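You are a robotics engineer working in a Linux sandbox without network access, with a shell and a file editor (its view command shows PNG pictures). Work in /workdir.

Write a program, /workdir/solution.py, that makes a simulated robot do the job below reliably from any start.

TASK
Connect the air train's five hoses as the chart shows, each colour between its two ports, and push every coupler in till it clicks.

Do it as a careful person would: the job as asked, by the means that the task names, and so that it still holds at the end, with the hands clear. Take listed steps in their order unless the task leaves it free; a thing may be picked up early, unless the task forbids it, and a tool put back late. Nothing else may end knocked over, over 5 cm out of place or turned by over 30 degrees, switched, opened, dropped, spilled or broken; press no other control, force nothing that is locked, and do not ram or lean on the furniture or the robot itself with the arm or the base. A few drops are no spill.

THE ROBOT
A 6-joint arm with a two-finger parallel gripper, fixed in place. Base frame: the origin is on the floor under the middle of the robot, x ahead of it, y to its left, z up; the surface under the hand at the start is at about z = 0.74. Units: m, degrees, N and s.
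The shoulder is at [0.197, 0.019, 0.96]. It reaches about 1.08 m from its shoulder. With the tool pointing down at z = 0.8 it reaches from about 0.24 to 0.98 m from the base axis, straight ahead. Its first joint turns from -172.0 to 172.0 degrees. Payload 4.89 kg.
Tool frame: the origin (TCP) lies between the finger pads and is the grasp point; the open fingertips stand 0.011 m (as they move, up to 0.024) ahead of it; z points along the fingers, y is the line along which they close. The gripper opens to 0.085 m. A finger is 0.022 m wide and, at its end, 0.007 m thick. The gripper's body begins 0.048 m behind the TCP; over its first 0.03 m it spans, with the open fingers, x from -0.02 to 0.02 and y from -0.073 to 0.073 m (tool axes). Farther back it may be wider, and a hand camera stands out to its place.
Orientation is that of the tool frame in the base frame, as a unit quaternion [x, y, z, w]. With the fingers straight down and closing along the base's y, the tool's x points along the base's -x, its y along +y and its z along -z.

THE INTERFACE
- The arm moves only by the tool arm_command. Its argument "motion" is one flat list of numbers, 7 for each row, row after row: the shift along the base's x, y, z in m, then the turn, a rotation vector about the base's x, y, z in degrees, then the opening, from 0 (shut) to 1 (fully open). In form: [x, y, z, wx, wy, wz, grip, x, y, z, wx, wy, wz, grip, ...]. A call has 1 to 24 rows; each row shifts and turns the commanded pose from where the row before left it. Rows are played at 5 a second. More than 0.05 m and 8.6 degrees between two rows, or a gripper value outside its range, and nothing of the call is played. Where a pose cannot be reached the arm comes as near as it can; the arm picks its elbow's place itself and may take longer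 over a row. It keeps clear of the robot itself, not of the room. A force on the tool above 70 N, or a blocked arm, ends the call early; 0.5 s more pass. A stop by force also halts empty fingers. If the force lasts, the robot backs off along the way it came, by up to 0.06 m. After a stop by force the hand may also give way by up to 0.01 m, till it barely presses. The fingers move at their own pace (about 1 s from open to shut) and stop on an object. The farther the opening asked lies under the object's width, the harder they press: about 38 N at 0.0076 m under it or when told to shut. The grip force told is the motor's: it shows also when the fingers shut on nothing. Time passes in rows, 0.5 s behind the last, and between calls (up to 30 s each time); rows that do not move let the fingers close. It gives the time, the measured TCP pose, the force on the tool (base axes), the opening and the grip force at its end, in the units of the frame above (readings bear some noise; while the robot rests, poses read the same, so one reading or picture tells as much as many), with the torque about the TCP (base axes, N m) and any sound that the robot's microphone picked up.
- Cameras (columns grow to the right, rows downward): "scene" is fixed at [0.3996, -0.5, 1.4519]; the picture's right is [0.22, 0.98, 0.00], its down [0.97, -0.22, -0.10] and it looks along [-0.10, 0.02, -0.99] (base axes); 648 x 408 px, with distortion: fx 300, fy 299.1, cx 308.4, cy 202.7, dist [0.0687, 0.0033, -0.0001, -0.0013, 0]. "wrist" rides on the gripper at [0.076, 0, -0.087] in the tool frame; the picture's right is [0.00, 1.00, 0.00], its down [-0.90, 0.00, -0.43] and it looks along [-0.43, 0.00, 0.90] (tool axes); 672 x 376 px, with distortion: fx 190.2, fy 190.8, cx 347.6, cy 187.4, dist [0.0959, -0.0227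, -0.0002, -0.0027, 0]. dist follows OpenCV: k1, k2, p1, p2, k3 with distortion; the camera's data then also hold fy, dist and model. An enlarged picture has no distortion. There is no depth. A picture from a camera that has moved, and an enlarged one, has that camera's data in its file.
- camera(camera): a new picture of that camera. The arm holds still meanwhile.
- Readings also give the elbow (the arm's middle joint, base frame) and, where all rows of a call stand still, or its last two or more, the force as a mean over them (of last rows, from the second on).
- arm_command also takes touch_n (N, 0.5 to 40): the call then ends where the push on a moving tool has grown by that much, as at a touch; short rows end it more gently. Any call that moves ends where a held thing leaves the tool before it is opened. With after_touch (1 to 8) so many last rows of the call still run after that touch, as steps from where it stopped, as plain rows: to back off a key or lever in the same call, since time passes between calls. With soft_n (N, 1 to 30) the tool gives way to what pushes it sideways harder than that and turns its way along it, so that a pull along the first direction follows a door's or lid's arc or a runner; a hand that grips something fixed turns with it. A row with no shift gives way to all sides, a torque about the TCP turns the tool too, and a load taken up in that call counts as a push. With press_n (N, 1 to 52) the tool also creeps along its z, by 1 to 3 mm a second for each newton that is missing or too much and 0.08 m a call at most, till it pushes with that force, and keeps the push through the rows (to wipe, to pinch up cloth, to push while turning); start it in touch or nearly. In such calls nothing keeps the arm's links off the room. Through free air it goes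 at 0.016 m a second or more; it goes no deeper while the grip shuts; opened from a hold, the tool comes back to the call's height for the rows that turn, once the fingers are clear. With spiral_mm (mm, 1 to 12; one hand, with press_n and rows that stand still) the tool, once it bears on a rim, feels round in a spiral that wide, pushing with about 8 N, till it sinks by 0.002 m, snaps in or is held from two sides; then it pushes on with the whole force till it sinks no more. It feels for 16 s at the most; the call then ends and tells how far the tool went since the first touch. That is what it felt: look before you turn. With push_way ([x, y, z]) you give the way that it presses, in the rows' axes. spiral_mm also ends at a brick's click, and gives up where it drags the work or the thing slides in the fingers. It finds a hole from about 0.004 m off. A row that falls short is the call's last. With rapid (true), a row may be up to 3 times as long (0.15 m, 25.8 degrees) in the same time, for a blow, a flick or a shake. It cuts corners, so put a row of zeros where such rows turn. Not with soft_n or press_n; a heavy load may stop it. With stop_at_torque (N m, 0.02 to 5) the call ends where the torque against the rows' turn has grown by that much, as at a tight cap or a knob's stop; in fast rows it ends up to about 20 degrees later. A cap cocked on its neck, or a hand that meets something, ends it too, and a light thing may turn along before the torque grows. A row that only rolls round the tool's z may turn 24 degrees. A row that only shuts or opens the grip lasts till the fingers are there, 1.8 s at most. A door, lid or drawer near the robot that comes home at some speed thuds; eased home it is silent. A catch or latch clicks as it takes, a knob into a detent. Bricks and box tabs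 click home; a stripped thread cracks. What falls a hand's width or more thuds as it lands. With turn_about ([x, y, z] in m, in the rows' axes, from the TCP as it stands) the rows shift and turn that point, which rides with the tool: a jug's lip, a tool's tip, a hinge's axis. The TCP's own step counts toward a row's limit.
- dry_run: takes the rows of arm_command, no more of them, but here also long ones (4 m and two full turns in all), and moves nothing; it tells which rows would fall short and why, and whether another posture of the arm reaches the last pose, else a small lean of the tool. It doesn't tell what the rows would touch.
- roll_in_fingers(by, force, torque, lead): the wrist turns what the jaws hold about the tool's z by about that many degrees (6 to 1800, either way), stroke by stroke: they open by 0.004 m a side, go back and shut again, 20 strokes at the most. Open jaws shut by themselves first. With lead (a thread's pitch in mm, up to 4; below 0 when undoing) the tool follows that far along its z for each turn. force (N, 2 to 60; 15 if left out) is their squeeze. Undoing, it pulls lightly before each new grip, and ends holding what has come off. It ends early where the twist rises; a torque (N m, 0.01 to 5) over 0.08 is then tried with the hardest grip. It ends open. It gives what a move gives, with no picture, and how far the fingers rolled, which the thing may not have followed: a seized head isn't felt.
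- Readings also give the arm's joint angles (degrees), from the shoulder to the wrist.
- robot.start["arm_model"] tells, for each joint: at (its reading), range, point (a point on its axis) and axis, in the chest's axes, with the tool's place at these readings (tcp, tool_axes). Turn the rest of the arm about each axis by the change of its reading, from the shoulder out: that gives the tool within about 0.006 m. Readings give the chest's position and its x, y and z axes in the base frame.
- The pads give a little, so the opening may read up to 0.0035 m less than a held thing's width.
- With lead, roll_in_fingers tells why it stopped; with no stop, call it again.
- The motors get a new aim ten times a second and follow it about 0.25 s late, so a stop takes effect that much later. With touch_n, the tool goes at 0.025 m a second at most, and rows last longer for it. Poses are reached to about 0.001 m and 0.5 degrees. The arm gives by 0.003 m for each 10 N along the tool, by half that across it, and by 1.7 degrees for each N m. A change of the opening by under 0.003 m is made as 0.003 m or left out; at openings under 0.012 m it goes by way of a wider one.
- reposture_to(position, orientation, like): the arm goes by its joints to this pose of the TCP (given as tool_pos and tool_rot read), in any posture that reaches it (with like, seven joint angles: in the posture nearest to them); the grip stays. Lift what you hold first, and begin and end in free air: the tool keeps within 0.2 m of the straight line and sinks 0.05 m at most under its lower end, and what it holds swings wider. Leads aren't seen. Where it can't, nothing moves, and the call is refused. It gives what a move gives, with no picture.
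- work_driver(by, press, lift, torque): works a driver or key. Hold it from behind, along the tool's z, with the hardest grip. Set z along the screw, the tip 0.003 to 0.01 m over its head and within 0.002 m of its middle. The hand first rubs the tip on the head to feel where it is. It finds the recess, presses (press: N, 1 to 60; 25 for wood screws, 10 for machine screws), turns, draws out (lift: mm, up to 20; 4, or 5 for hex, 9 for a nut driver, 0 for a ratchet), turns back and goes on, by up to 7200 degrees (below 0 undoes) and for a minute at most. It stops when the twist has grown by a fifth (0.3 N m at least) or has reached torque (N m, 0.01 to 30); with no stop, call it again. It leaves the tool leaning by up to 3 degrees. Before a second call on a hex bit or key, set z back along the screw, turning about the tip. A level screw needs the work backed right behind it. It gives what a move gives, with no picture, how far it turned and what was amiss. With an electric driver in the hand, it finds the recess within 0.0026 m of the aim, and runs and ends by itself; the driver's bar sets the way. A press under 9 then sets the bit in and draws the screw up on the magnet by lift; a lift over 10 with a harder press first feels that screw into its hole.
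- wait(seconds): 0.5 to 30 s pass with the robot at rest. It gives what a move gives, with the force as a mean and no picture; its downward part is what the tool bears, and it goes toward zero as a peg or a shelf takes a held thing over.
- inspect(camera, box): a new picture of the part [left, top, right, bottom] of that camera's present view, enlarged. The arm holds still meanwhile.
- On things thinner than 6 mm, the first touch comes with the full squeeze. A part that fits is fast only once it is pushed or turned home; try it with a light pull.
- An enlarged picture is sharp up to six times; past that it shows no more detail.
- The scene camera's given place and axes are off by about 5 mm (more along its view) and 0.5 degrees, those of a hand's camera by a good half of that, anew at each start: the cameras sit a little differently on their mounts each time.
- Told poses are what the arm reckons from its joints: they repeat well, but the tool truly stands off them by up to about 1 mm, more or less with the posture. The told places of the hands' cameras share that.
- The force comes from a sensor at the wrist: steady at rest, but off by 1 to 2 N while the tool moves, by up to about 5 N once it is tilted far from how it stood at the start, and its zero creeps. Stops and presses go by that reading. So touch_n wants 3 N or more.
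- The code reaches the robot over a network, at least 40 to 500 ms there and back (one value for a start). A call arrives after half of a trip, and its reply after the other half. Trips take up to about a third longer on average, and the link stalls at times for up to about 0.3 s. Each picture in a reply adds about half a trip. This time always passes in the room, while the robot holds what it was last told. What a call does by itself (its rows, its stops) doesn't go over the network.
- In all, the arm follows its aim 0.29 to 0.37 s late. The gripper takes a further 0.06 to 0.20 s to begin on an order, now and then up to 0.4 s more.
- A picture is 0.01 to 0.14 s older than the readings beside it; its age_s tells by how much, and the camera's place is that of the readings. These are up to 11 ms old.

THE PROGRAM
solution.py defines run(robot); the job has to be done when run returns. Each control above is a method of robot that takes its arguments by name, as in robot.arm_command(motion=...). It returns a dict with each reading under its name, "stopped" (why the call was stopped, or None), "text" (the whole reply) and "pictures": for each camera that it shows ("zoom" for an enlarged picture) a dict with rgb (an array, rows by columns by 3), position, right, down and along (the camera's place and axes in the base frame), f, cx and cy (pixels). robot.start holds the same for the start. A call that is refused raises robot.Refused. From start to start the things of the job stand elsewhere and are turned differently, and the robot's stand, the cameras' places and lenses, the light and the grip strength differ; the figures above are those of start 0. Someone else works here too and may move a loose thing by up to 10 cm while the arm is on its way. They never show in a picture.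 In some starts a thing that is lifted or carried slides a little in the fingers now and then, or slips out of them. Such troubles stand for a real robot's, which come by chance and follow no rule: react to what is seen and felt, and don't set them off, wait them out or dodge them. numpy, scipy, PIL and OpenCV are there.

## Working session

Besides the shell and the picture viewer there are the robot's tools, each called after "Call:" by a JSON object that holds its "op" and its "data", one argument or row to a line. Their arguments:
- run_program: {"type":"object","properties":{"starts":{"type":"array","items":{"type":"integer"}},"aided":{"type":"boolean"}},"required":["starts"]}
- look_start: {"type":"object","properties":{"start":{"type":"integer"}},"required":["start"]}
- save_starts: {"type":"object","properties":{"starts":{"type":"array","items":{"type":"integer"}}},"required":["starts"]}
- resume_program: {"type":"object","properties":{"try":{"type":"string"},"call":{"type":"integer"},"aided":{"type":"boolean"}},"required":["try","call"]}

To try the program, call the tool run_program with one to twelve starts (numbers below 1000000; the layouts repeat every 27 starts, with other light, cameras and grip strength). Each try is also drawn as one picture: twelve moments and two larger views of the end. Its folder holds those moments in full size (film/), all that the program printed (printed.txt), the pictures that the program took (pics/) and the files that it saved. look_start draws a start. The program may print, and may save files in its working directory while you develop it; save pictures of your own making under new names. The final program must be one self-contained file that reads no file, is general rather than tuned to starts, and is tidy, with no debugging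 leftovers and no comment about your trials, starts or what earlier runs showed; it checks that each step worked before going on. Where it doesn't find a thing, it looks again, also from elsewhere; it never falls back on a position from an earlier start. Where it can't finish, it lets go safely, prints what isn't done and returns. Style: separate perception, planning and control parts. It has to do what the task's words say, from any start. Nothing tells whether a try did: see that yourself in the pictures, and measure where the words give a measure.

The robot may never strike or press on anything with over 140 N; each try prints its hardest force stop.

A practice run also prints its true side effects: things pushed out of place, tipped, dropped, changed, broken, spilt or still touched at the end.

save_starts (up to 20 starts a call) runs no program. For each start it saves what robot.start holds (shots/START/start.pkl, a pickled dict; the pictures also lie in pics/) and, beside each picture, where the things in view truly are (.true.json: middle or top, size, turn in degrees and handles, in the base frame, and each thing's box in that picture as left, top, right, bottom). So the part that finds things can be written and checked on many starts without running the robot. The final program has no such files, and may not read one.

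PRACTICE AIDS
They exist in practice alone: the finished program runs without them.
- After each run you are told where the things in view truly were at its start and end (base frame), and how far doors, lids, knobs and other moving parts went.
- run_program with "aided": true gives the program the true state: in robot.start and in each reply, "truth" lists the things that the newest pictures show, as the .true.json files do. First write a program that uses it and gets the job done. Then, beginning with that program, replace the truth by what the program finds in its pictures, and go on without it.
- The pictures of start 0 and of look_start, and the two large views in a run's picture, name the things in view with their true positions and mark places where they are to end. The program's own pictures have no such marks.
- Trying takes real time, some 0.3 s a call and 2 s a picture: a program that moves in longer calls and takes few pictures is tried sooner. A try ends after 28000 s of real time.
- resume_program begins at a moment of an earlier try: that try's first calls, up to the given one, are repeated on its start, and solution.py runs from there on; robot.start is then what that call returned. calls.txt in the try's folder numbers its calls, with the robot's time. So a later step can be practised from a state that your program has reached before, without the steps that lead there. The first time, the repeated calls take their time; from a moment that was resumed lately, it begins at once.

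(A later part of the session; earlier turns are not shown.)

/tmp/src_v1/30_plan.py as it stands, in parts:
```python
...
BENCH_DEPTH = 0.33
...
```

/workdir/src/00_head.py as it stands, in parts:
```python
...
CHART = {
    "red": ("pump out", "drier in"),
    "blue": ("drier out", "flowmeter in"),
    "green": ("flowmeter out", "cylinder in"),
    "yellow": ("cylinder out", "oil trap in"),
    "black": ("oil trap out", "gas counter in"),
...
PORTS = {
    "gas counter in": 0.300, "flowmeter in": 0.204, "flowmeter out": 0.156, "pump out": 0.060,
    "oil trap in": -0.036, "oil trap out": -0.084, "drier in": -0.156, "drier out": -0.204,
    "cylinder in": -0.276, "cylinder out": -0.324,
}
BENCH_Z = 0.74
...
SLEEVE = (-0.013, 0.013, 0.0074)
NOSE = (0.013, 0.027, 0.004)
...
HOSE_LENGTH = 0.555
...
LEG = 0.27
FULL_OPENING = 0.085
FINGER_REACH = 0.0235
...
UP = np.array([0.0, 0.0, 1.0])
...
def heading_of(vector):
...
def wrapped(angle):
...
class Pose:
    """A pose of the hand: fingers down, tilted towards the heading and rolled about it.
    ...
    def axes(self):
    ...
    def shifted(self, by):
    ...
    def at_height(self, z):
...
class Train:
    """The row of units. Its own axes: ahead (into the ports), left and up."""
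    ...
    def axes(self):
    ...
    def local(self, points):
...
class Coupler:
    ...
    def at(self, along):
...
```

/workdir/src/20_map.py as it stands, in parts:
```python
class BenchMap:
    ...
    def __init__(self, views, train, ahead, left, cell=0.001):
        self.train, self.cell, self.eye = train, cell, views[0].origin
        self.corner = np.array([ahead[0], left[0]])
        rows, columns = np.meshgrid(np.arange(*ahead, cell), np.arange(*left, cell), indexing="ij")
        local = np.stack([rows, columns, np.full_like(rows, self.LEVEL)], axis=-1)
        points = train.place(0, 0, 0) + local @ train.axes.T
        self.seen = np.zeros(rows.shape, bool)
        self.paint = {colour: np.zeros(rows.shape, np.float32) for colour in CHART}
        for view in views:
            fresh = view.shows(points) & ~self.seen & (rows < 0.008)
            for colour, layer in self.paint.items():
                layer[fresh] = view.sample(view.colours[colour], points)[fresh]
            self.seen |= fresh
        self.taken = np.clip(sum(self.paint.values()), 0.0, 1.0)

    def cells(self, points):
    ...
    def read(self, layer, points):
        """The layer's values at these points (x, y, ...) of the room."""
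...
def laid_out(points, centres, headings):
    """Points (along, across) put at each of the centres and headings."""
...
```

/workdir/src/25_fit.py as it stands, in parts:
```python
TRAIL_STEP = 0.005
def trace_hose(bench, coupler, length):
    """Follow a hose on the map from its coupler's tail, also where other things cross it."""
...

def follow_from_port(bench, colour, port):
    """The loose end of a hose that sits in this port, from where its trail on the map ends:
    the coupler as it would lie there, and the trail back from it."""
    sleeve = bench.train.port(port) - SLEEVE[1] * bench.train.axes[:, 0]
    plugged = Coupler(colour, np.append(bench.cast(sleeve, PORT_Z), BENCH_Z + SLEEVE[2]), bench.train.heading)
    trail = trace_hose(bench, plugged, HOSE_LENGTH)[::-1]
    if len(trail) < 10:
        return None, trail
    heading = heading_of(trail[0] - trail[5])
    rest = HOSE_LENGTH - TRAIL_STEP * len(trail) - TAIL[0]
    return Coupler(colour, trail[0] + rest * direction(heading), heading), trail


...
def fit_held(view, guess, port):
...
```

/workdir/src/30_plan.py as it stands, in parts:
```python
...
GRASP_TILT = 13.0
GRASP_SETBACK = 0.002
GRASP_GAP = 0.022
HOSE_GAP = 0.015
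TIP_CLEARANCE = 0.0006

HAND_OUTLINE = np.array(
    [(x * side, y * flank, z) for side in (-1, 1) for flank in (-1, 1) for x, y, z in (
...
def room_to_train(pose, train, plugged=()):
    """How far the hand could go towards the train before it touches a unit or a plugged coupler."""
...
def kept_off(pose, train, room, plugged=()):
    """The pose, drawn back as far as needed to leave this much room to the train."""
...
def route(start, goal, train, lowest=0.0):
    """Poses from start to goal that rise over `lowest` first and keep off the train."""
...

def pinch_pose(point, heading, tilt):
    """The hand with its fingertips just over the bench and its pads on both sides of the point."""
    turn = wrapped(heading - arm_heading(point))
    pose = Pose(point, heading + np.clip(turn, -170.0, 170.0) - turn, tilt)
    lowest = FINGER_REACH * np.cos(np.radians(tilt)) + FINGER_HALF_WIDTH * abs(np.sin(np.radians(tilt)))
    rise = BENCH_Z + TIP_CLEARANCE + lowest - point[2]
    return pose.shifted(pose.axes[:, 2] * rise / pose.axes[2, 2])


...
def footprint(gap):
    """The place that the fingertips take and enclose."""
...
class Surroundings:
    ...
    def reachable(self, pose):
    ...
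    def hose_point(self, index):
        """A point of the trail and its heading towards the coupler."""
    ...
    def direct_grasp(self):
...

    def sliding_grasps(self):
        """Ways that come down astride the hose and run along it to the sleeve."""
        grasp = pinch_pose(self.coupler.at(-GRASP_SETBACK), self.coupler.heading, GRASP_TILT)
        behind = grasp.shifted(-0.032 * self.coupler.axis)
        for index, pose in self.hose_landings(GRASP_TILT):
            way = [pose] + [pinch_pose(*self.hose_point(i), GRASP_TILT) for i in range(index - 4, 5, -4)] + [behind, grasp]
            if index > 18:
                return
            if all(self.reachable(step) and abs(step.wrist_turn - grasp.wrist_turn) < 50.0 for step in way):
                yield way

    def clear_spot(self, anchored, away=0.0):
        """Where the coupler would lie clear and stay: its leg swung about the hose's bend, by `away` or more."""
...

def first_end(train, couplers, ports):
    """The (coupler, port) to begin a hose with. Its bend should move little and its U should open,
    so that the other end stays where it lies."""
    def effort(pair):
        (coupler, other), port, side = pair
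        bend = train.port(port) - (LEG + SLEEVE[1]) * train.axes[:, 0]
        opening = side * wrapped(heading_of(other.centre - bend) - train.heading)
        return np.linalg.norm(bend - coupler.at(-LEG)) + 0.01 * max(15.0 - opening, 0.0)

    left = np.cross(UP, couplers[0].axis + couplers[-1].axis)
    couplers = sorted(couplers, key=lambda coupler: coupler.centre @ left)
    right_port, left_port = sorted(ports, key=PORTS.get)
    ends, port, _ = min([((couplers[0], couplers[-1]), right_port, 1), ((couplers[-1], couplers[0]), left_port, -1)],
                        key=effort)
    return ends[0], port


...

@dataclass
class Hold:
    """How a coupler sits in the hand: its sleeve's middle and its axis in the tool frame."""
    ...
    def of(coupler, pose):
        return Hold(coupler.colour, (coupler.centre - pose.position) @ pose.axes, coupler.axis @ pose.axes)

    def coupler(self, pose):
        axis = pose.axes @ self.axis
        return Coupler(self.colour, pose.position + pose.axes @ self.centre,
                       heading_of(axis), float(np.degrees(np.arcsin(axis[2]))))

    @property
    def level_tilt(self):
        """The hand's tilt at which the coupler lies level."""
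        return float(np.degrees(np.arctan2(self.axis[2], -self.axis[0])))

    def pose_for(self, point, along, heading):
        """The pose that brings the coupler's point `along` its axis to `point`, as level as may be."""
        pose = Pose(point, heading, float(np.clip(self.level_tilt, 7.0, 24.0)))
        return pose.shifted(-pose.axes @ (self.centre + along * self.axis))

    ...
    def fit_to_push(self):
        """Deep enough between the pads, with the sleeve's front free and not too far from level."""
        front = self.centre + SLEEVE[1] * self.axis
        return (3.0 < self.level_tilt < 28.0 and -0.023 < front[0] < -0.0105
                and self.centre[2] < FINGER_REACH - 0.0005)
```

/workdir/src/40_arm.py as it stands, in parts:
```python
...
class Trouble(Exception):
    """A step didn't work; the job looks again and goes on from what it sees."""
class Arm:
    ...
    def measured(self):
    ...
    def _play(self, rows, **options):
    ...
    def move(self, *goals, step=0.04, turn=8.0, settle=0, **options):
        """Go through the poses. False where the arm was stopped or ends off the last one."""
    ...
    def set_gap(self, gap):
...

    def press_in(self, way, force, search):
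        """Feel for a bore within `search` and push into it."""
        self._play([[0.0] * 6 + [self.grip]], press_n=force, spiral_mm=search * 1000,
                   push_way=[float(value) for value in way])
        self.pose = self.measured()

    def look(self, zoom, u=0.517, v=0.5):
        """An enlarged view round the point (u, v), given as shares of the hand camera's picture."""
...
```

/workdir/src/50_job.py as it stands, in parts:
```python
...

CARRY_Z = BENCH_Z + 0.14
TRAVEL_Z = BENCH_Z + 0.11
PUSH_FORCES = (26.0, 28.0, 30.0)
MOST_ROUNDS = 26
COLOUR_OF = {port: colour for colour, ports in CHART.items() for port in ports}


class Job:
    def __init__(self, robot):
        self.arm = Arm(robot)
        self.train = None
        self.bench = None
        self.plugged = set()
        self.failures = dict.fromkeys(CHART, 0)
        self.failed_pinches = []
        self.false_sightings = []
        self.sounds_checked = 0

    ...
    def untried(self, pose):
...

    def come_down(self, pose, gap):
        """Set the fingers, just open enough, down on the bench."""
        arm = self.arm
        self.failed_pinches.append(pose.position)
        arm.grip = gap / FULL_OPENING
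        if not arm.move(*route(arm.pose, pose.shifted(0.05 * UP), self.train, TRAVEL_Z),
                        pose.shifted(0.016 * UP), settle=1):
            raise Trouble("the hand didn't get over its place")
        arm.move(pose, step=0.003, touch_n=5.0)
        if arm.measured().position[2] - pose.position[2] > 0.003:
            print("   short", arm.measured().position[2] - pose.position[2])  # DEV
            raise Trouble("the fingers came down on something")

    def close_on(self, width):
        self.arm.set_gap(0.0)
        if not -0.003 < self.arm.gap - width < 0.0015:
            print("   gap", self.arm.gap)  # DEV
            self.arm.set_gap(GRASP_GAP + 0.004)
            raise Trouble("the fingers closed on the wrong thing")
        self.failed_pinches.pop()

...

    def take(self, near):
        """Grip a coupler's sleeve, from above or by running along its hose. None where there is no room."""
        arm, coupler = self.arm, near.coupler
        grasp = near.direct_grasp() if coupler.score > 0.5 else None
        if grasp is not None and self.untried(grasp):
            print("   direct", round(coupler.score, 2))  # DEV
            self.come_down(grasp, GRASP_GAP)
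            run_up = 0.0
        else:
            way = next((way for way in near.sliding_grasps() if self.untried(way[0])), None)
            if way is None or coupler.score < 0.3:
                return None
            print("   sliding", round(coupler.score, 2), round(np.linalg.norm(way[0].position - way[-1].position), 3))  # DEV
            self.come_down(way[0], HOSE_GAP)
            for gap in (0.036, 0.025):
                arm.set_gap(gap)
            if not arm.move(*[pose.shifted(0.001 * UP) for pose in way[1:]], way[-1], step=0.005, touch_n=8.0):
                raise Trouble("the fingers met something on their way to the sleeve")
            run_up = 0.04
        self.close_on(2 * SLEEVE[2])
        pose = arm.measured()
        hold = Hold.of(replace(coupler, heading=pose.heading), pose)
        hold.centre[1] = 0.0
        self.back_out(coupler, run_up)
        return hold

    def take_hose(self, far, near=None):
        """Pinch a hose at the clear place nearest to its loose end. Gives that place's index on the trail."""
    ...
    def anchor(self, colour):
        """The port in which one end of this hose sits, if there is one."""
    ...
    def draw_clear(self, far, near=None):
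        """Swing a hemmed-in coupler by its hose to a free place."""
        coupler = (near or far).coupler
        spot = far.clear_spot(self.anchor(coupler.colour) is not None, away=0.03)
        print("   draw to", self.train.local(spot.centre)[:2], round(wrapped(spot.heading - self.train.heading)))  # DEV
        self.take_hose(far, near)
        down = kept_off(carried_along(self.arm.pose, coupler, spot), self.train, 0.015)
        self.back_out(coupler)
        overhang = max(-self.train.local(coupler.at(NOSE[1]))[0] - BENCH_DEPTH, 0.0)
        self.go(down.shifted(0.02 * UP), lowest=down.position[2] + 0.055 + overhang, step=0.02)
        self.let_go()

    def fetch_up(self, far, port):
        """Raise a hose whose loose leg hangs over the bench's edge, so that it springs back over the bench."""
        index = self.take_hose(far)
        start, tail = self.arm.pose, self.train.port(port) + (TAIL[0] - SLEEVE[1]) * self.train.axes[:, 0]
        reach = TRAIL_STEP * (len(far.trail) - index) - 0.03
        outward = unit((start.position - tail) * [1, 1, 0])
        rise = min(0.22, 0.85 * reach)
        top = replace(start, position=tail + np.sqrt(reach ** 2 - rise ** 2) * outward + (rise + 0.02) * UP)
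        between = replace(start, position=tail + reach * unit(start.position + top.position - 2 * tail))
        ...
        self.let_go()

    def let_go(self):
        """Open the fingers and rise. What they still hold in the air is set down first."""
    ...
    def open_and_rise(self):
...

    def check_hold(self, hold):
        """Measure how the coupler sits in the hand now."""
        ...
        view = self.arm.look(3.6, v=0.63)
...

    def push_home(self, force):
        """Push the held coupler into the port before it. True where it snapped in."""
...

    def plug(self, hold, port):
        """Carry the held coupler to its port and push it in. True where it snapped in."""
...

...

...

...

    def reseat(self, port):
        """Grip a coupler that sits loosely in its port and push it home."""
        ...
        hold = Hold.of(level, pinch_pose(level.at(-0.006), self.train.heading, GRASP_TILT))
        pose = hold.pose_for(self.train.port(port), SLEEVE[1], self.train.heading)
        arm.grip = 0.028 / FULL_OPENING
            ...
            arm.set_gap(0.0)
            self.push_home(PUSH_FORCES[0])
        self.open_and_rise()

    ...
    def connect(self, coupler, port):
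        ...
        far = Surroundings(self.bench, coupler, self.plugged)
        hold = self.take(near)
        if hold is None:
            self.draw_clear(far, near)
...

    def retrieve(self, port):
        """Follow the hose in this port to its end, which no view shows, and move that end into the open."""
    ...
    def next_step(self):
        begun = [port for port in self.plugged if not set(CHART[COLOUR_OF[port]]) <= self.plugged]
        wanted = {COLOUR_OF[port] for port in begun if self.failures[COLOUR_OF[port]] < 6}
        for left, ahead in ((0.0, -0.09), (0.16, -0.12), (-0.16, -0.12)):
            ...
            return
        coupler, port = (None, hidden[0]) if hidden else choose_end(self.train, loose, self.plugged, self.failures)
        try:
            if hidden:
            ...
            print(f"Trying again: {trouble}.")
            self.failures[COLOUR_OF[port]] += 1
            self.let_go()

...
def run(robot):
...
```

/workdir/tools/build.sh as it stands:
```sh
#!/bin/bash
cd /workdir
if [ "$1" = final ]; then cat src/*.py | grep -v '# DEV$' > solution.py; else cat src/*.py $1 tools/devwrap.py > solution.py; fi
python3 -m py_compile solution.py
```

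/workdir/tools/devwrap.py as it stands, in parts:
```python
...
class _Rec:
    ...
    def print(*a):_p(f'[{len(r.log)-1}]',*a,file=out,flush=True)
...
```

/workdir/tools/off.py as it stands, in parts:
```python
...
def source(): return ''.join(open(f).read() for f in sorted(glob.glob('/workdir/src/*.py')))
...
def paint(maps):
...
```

View /workdir/view/a.png

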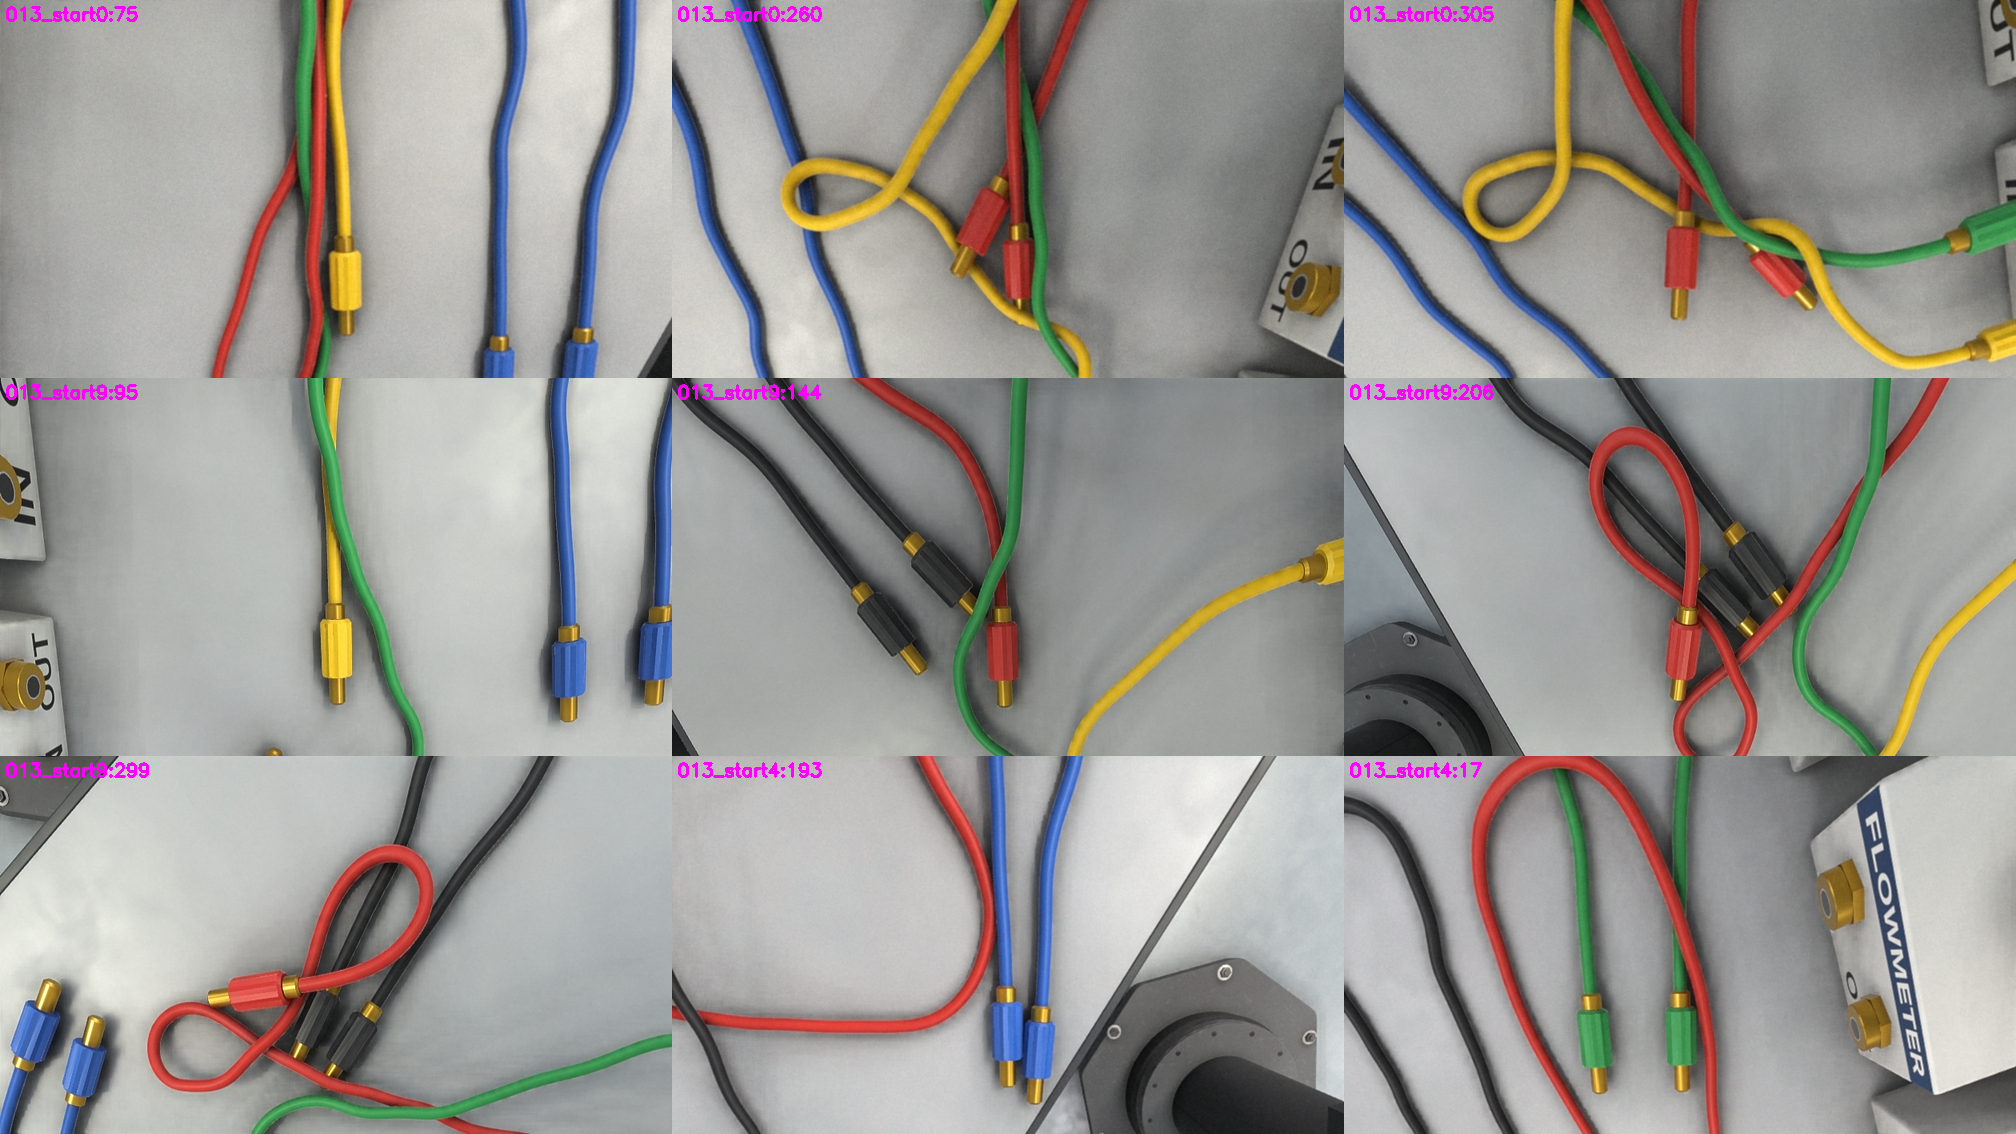

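```bash
cd /workdir && cp -r src /tmp/src_v2 && python3 - <<'EOF'
import re
def sub(f,a,b,n=1):
    s=open(f).read();assert s.count(a)>=1,(f,a);open(f,'w').write(s.replace(a,b) if n==0 else s.replace(a,b,n))
def between(f,a,b,new):
    s=open(f).read();i=s.index(a);j=s.index(b,i) if b else len(s);open(f,'w').write(s[:i]+new+s[j:])
# map: the bench's dark edge is not black hose
sub('src/20_map.py','''            self.seen |= fresh
''','''            self.seen |= fresh
        self.paint["black"][rows < 0.006 - BENCH_DEPTH] = 0.0
''')
sub('src/25_fit.py','''def follow_from_port(''','''def lying_over(bench, coupler, length):
    """The colours that cross over a coupler or over this much of its hose."""
    line = np.vstack([np.linspace(coupler.at(0.01), coupler.at(-0.01), 5), trace_hose(bench, coupler, length)[2:]])
    hidden = bench.read(bench.paint[coupler.colour], line) < 0.3
    return {colour for colour, layer in bench.paint.items() if np.any(hidden & (bench.read(layer, line) > 0.7))}


def follow_from_port(''')
P='src/30_plan.py'
sub(P,'''HOSE_GAP = 0.015
''','''TIGHT_GAP = 0.018
HOSE_GAP = 0.015
''')
sub(P,'''def pinch_pose(''','''def on_leash(pose, anchor):
    """The pose, lowered as far as a hose from the anchor to the hand asks."""
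    headroom = np.sqrt(max(LEASH ** 2 - np.sum((pose.position - anchor)[:2] ** 2), 0.08 ** 2))
    return pose.at_height(min(pose.position[2], anchor[2] + headroom))


def pinch_pose(''')
sub(P,'''TIP_CLEARANCE = 0.0006
''','''TIP_CLEARANCE = 0.0006
LEASH = 0.41
''')
sub(P,'''    def sliding_grasps(self):''','''    def tight_grasp(self):
        """The hand's pose close astride the sleeve, whatever lies beside it. None where the train is too near."""
        pose = pinch_pose(self.coupler.at(-GRASP_SETBACK), self.coupler.heading, GRASP_TILT)
        return pose if self.reachable(pose) else None

    def rake_landings(self):
        """Poses of the shut fingers just beyond the hose, on the train's side, the clearest first."""
        train, options = self.bench.train, []
        for index in range(3, len(self.trail) - 2, 2):
            point = self.hose_point(index)[0] + 0.018 * train.axes[:, 0]
            pose = kept_off(pinch_pose(point, train.heading, 20.0), train, 0.003, self.plugged)
            area = self.covered(laid_out(footprint(0.0), point, np.array(train.heading))).sum()
            short = train.local(point)[0] - train.local(pose.position + FINGER_REACH * pose.axes[:, 2])[0]
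            options.append((area + 2 * index + 2e4 * max(short, 0.0), pose))
        return [pose for _, pose in sorted(options, key=lambda option: option[0])]

    def sliding_grasps(self):''')
between(P,'def first_end(','@dataclass\nclass Hold','''def room_for(train, coupler, plugged):
    """The room that the hand would have to the train while it grips this coupler."""
    return room_to_train(pinch_pose(coupler.at(-GRASP_SETBACK), coupler.heading, GRASP_TILT), train, plugged)


def first_ends(bench, couplers, ports, plugged):
    """The two (coupler, port) to begin a hose with, the better first. The coupler should be easy to take,
    the bend should move little and the U should open, so that the other end stays where it lies."""
    def effort(choice):
        coupler, other, port, side = choice
        bend = train.port(port) - (LEG + SLEEVE[1]) * train.axes[:, 0]
        opening = side * wrapped(heading_of(other.centre - bend) - train.heading)
        return (np.linalg.norm(bend - coupler.at(-LEG)) + min(0.01 * max(15.0 - opening, 0.0), 0.4)
                + 10.0 * np.clip(0.006 - room_for(train, coupler, plugged), 0.0, 0.1)
                + 1.0 * (room_for(train, coupler, plugged) < 0.006))

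    train = bench.train
    left = np.cross(UP, couplers[0].axis + couplers[-1].axis)
    couplers = sorted(couplers, key=lambda coupler: coupler.centre @ left)
    right_port, left_port = sorted(ports, key=PORTS.get)
    choices = [(couplers[0], couplers[-1], right_port, 1), (couplers[-1], couplers[0], left_port, -1)]
    return [(coupler, port) for coupler, _, port, _ in sorted(choices, key=effort)]


def choose_end(bench, loose, plugged, attempts):
    """The next (coupler, port). A begun hose comes first, then those that lie on top of other loose ones,
    then those near the train, over which the rest would come to lie. What resists has to wait."""
    options = []
    for colour, couplers in loose.items():
        ports = [port for port in CHART[colour] if port not in plugged]
        depth = -np.mean([bench.train.local(coupler.at(-0.05))[0] for coupler in couplers])
        buried = any(lying_over(bench, coupler, LEG) & set(loose) for coupler in couplers)
        cost = (depth - 1.0 * (len(ports) == 1) + 0.3 * (len(couplers) < len(ports)) + 0.3 * buried
                + 0.6 * (attempts[colour] // 3))
        if len(ports) == 1:
            options.append((cost, (couplers[0], ports[0])))
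        else:
            options.append((cost, first_ends(bench, couplers, ports, plugged)[attempts[colour] % 4 == 3]))
    return min(options, key=lambda option: option[0])[1]


''')
between(P,'    def pose_for(','    @property\n    def fit_to_push','''    def pose_for(self, point, along, heading, pitch=0.0):
        """The pose that brings the coupler's point `along` its axis to `point`, at this heading and pitch."""
        pose = Pose(point, heading, float(np.clip(self.level_tilt + pitch, 9.0, 33.0)))
        return pose.shifted(-pose.axes @ (self.centre + along * self.axis))

''')
sub(P,'3.0 < self.level_tilt < 28.0 and -0.023 < front[0] < -0.0105','0.0 < self.level_tilt < 31.0 and -0.025 < front[0] < -0.0095')
sub('src/40_arm.py','''    def press_in(''','''    def spread(self, gap, force):
        """Open the fingers while their tips bear on what is under them."""
        grips = [self.grip] * 2 + [*np.linspace(self.grip, gap / FULL_OPENING, 7)]
        self._play([[0.0] * 6 + [grip] for grip in grips], press_n=force)
        self.grip, self.pose = grips[-1], self.measured()

    def press_in(''')
J='src/50_job.py'
between(J,'CARRY_Z =','COLOUR_OF =','''TRAVEL_Z = BENCH_Z + 0.11
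# Heights to carry an end at: low where its hose runs under another, else so that the hose clears those under it.
LOW_CARRY_Z = BENCH_Z + 0.13
FIRST_CARRY_Z = BENCH_Z + 0.22
SECOND_CARRY_Z = BENCH_Z + 0.32
# The hand tips forward as it presses, so each push (force, pitch) begins with the coupler's nose up.
PUSHES = ((26.0, 4.5), (28.0, 8.0), (30.0, 3.0))
MOST_ROUNDS = 24
''')
sub(J,'self.failures = dict','self.attempts = dict')
between(J,'    def come_down(','    def close_on(','''    def feel_down(self, pose, gap):
        """Lower the fingers, this far open, till they touch. Gives how far above the pose they stopped."""
        arm = self.arm
        arm.grip = gap / FULL_OPENING
        over = pose.shifted(0.016 * UP)
        above = np.linalg.norm(arm.pose.position[:2] - pose.position[:2]) < 0.005
        if not arm.move(*([] if above else route(arm.pose, pose.shifted(0.05 * UP), self.train, TRAVEL_Z)), over, settle=1):
            raise Trouble("the hand didn't get over its place")
        arm.move(pose, step=0.003, touch_n=5.0)
        print("   short", round((arm.measured().position[2] - pose.position[2]) * 1e3, 1))  # DEV
        return arm.measured().position[2] - pose.position[2]

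    def come_down(self, pose, gap):
        """Set the fingers down on the bench. What they land on, they roll aside by spreading."""
        self.failed_pinches.append(pose.position)
        for _ in range(3):
            if self.feel_down(pose, gap) < 0.003:
                return
            self.arm.spread(gap + 0.024, 5.0)
            print("   spread", round((self.arm.pose.position[2] - pose.position[2]) * 1e3, 1))  # DEV
            self.arm.move(pose.at_height(self.arm.pose.position[2] + 0.012))
            self.arm.set_gap(gap)
        raise Trouble("the fingers came down on something")

''')
between(J,'    def take(','        self.close_on(2 * SLEEVE[2])','''    def take(self, near):
        """Grip a coupler's sleeve, from above or by running along its hose. None where that can't be done."""
        arm, coupler = self.arm, near.coupler
        clear, tight = near.direct_grasp(), near.tight_grasp()
        way = next((way for way in near.sliding_grasps() if self.untried(way[0])), None)
        run_up = 0.0
        if coupler.score > 0.5 and clear is not None and self.untried(clear):
            print("   direct", round(coupler.score, 2))  # DEV
            self.come_down(clear, GRASP_GAP)
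        elif coupler.score > 0.65 and tight is not None and self.untried(tight):
            print("   tight", round(coupler.score, 2))  # DEV
            self.come_down(tight, TIGHT_GAP)
        elif coupler.score > 0.45 and way is not None:
            print("   sliding", round(coupler.score, 2), round(np.linalg.norm(way[0].position - way[-1].position), 3))  # DEV
            self.come_down(way[0], HOSE_GAP)
            for gap in (0.036, 0.025):
                arm.set_gap(gap)
            if not arm.move(*[pose.shifted(0.001 * UP) for pose in way[1:]], way[-1], step=0.005, touch_n=8.0):
                raise Trouble("the fingers met something on their way to the sleeve")
            run_up = 0.04
        else:
            return None
''')
sub(J,'''    def fetch_up(''','''    def rake_out(self, near):
        """Pull a hose that lies along the train away from it with the shut fingertips."""
        pose = next((pose for pose in near.rake_landings() if self.untried(pose)), None)
        if pose is None:
            raise Trouble(f"the {near.coupler.colour} hose can't be raked out")
        print("   rake", self.train.local(pose.position))  # DEV
        self.failed_pinches.append(pose.position)
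        self.feel_down(pose, 0.002)
        pull = 0.05 - min(room_for(self.train, near.coupler, self.plugged), 0.0)
        self.arm.move(self.arm.pose.shifted(-pull * self.train.axes[:, 0]), step=0.005, touch_n=10.0)
        self.arm.move(self.arm.pose.at_height(TRAVEL_Z))

    def fetch_up(''')
sub(J,'''        spot = far.clear_spot(self.anchor(coupler.colour) is not None, away=0.03)''','''        spot = far.clear_spot(self.anchor(coupler.colour) is not None, away=0.045)''')
sub(J,'''        self.take_hose(far, near)
''','''        loose_length = TRAIL_STEP * self.take_hose(far, near)
''')
sub(J,'lowest=down.position[2] + 0.055 + overhang, step=0.02)','lowest=down.position[2] + 0.04 + 0.8 * loose_length + overhang, step=0.02)')
between(J,'    def check_hold(','    def push_home(','''    def check_hold(self, gripped, port):
        """Measure how the coupler sits in the hand, which stands before this port."""
        if self.arm.gap < 2 * SLEEVE[2] - 0.003:
            raise Trouble(f"the {gripped.colour} coupler slipped out")
        view = self.arm.look(3.6, v=0.63)
        pose = self.arm.measured()
        fitted = fit_held(view, gripped.coupler(pose), (self.train.port(port), self.train.heading))
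        seen = Hold.of(fitted, pose)
        print("   held", (seen.centre * 1e3).round(1), round(seen.level_tilt, 1), "was", (gripped.centre * 1e3).round(1), round(gripped.level_tilt, 1), round(fitted.score, 2))  # DEV
        return seen if fitted.score > 0.33 else None

''')
between(J,'    def plug(','    def reseat(','''    def carry(self, hold, goal, height):
        """Lift the held end, take it to the goal and lower it there, without straining its hose."""
        arm, port = self.arm, self.anchor(hold.colour)

        def slack(pose):
            return pose if port is None else on_leash(pose, self.train.port(port))

        if not arm.move(slack(arm.pose.at_height(max(height, arm.pose.position[2]))), step=0.01, touch_n=6.0):
            print("   rise stopped", round(arm.pose.position[2] - BENCH_Z, 3), arm.reading["stopped"])  # DEV
            if not arm.holding:
                raise Trouble(f"the {hold.colour} coupler slipped out")
            height = max(arm.pose.position[2] - 0.05, LOW_CARRY_Z)
        way = route(arm.pose.at_height(height), goal, self.train, height)
        if not arm.move(*map(slack, way[:-1]), goal, step=0.025, settle=1):
            raise Trouble(f"the {hold.colour} coupler didn't get where it should")

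    def plug(self, gripped, port, height):
        """Carry the held coupler to its port and push it in. True where it snapped in."""
        arm, ahead = self.arm, self.train.axes[:, 0]

        def before(hold, distance, pitch=0.0):
            return hold.pose_for(self.train.port(port) - distance * ahead, NOSE[1], self.train.heading, pitch)

        self.carry(gripped, before(gripped, 0.032), height)
        for force, pitch in PUSHES:
            hold = self.check_hold(gripped, port)
            if hold is None or not hold.fit_to_push:
                break
            if arm.move(before(hold, 0.012, pitch), before(hold, 0.003, pitch), step=0.008) and self.push_home(force):
                self.plugged.add(port)
                self.attempts[hold.colour] = 0
                self.open_and_rise()
                return True
            arm.move(arm.pose.shifted(-0.02 * ahead), step=0.005)
            arm.move(before(gripped, 0.032), settle=1)
        return False

    def lay_down(self, hold, spot):
        down = hold.pose_for(spot.centre, 0.0, spot.heading)
        self.carry(hold, kept_off(down.shifted(0.02 * UP), self.train, 0.02), LOW_CARRY_Z)
        self.let_go()

''')
sub(J,'''pose = hold.pose_for(self.train.port(port), SLEEVE[1], self.train.heading)''','''pose = hold.pose_for(self.train.port(port), SLEEVE[1], self.train.heading)''')
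sub(J,'self.push_home(PUSH_FORCES[0])','self.push_home(PUSHES[0][0])')
between(J,'        hold = self.take(near)\n','    def retrieve(','''        anchored = self.anchor(coupler.colour) is not None
        hold = self.take(near)
        if hold is not None:
            covered = lying_over(self.bench, coupler, HOSE_LENGTH - 0.15)
            height = LOW_CARRY_Z if covered else SECOND_CARRY_Z if anchored else FIRST_CARRY_Z
            print("   under", *covered)  # DEV
            if not self.plug(hold, port, height):
                self.lay_down(hold, far.clear_spot(anchored))
                raise Trouble(f"the {coupler.colour} coupler didn't go into {port} and was laid down")
        elif near.tight_grasp() is None and near.lies_along_train():
            self.rake_out(near)
        else:
            self.draw_clear(far, near)

''')
sub(P,'''    def rake_landings(self):''','''    def lies_along_train(self):
        """Whether the coupler and the hose next to it lie too near the train for the hand to stand astride."""
        return np.all(self.bench.train.local(self.trail[:14])[:, 0] > -0.075)

    def rake_landings(self):''')
sub(J,'self.failures[COLOUR_OF[port]] < 6','self.attempts[COLOUR_OF[port]] < 6')
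sub(J,'choose_end(self.train, loose, self.plugged, self.failures)\n','choose_end(self.bench, loose, self.plugged, self.attempts)\n        self.attempts[COLOUR_OF[port]] += 1\n')
sub(J,'''            self.failures[COLOUR_OF[port]] += 1
''','')
EOF
cat > tools/res.py <<'EOF'
# usage: res.py run call [rounds] [extra.py] : dev build that resumes with that run's train and the ports truly plugged at that call
import sys,re,pickle,subprocess,os;sys.path.insert(0,'/workdir/tools')
from off import *
exec(source())
d='runs/'+sys.argv[1];call=int(sys.argv[2])
t=open(f'{d}/log.txt').read()
m=re.search(r'middle=array\(\[(.*?)\]\), heading=np.float64\((.*?)\)\) \[(.*?)\]',t)
pl=set();cur=None
for line in t.splitlines():
    mm=re.match(r'\[(\d+)\] (.*)',line)
    if not mm or int(mm[1])>call: continue
    e=re.match(r'end \w+ ([a-z ]+?) \[',mm[2])
    if e: cur=e[1]
    if mm[2].startswith('resumed'): pl=set(eval(mm[2][8:]))
    if "push ['snap']" in mm[2]: pl.add(cur)
x=f'''
def _locate(self):
    self.train=Train(np.array([{m[1]}]),np.float64({m[2]}));self.arm.mount=np.array({[float(v) for v in m[3].split()]});self.plugged=set({sorted(pl)})
    print("train", self.train, self.arm.mount);print("resumed",sorted(self.plugged))
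Job.locate_train=_locate
MOST_ROUNDS={sys.argv[3] if len(sys.argv)>3 else 24}
'''
if len(sys.argv)>4: x+=open(sys.argv[4]).read()
open('/tmp/res_extra.py','w').write(x);subprocess.run(['tools/build.sh','/tmp/res_extra.py']);print(sorted(pl))
EOF
cat > tools/lg.sh <<'EOF'
#!/bin/bash
# compact log
for d in "$@"; do echo "== $d"; grep -v -e '] train' -e ' off ' -e 'short -\?[01]\.' -e 'under$' $d/log.txt | sed -E -e 's/Trying again: (the )?/!/' -e 's/ +/ /g' -e 's/\[ /[/g' -e 's/ \]/]/g' -e "s/'//g" -e 's/ it sank and.*//' -e 's/ 0.76[0-9]*\]/]/' -e 's/ was \[[^]]*\] [-0-9.]+//' -e 's/push \[snap\] .*/OK/' -e 's/held \[([-0-9.]+) [^]]*\]/h \1/' -e 's/([0-9]\.[0-9]{2})[0-9]+/\1/g' | awk '/\] (end|lost)/{printf "\n%s",$0;next}{sub(/^\[[0-9]+\]/,"");printf " |%s",$0}END{print ""}' | sed -E 's/\] end /] /; s/ \| port [a-z ]+ -?[01]\.[0-9] 0\.[5-9][0-9]*//g'; done
EOF
python3 tools/res.py 013_start0 70 4
```

```text
['cylinder in', 'cylinder out', 'flowmeter out']
```

Call:
{"op": "resume_program", "data": {
  "try": "runs/013_start0",
  "call": 70,
  "aided": true
}}

```text
start 0: the program ran to its end; ended at 326 s after 73 calls; force stops 0; side effects: none; picture: runs/016_start0/film.png
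truly, at the start (base frame, m): red hose middle [0.571, -0.2, 0.745]; red coupler middle [0.456, -0.31, 0.747], turned -43.0 degrees; red coupler middle [0.47, -0.318, 0.747], turned -44.0 degrees; blue hose middle [0.256, -0.474, 0.744]; blue coupler middle [0.301, -0.321, 0.747], turned -24.0 degrees; blue coupler middle [0.339, -0.338, 0.747], turned 156.0 degrees; green hose middle [0.613, -0.241, 0.745]; green coupler middle [0.519, -0.371, 0.747], turned -29.0 degrees; green coupler middle [0.552, -0.386, 0.747], turned -31.0 degrees; yellow hose middle [0.283, -0.606, 0.744]; yellow coupler middle [0.412, -0.512, 0.747], turned -63.0 degrees; yellow coupler middle [0.432, -0.549, 0.747], turned 120.0 degrees; black hose middle [0.591, -0.044, 0.744]; black coupler middle [0.484, -0.163, 0.747], turned 146.0 degrees; black coupler middle [0.519, -0.187, 0.747], turned -35.0 degrees
truly, at the end (base frame, m): red hose middle [0.433, -0.422, 0.747]; red coupler middle [0.313, -0.526, 0.749], turned 63.0 degrees; red coupler middle [0.334, -0.537, 0.748], turned -32.0 degrees; blue hose middle [0.256, -0.503, 0.753]; blue coupler middle [0.308, -0.321, 0.748], turned 146.0 degrees; blue coupler middle [0.431, -0.592, 0.782], turned 42.0 degrees; green hose middle [0.458, -0.418, 0.761]; green coupler middle [0.38, -0.643, 0.781], turned 31.0 degrees; green coupler middle [0.685, -0.338, 0.782], turned 42.0 degrees; yellow hose middle [0.369, -0.497, 0.764]; yellow coupler middle [0.346, -0.677, 0.782], turned -115.0 degrees; yellow coupler middle [0.55, -0.474, 0.782], turned 46.0 degrees; black hose middle [0.571, -0.075, 0.744]; black coupler middle [0.461, -0.183, 0.748], turned 149.0 degrees; black coupler middle [0.486, -0.214, 0.748], turned -43.0 degrees
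[72] Not done: black to gas counter in, blue to flowmeter in, red to pump out, black to oil trap out, red to drier in.
[72] cpu 12.8
```

```bash
cd /workdir; tools/lg.sh runs/016*
```

```text
== runs/016_start0
 | resumed [cylinder in, cylinder out, flowmeter out]
[3] yellow oil trap in [-0.16 -0.12] 105 0.98 rrbbykk | tight 0.87 | short 11.1 | spread 8.7 | short 10.1 | spread 5.2 | short 5.7 | spread 3.2 | !fingers came down on something.
[25] yellow oil trap in [-0.16 -0.11] 105 0.99 rrbbykk | draw to [-0.18 -0.15] 114 | hose 34 [-0.11 -0.29]
[40] yellow oil trap in [-0.16 -0.13] 105 0.99 rrbbykk | tight 0.86 | h -3.3 20.1 0.92 | OK
[57] blue drier out [-0.25 -0.09] 113 0.93 rrbbkk | direct 0.76 | under yellow | h -2.5 13.0 0.66 | OK | Not done: black to gas counter in, blue to flowmeter in, red to pump out, black to oil trap out, red to drier in. | cpu 12.8
```

```bash
cd /workdir && sed -i 's/        for _ in range(3):\n            if self.feel_down/X/' src/50_job.py && python3 - <<'EOF'
s=open('src/50_job.py').read()
s=s.replace('''        for _ in range(3):
            if self.feel_down''','''        for _ in range(5):
            if self.feel_down''').replace('spread(gap + 0.024, 5.0)','spread(gap + 0.03, 5.0)').replace('MOST_ROUNDS = 24','MOST_ROUNDS = 22')
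open('src/50_job.py','w').write(s)
EOF
tools/build.sh
```

```text
(no output)
```

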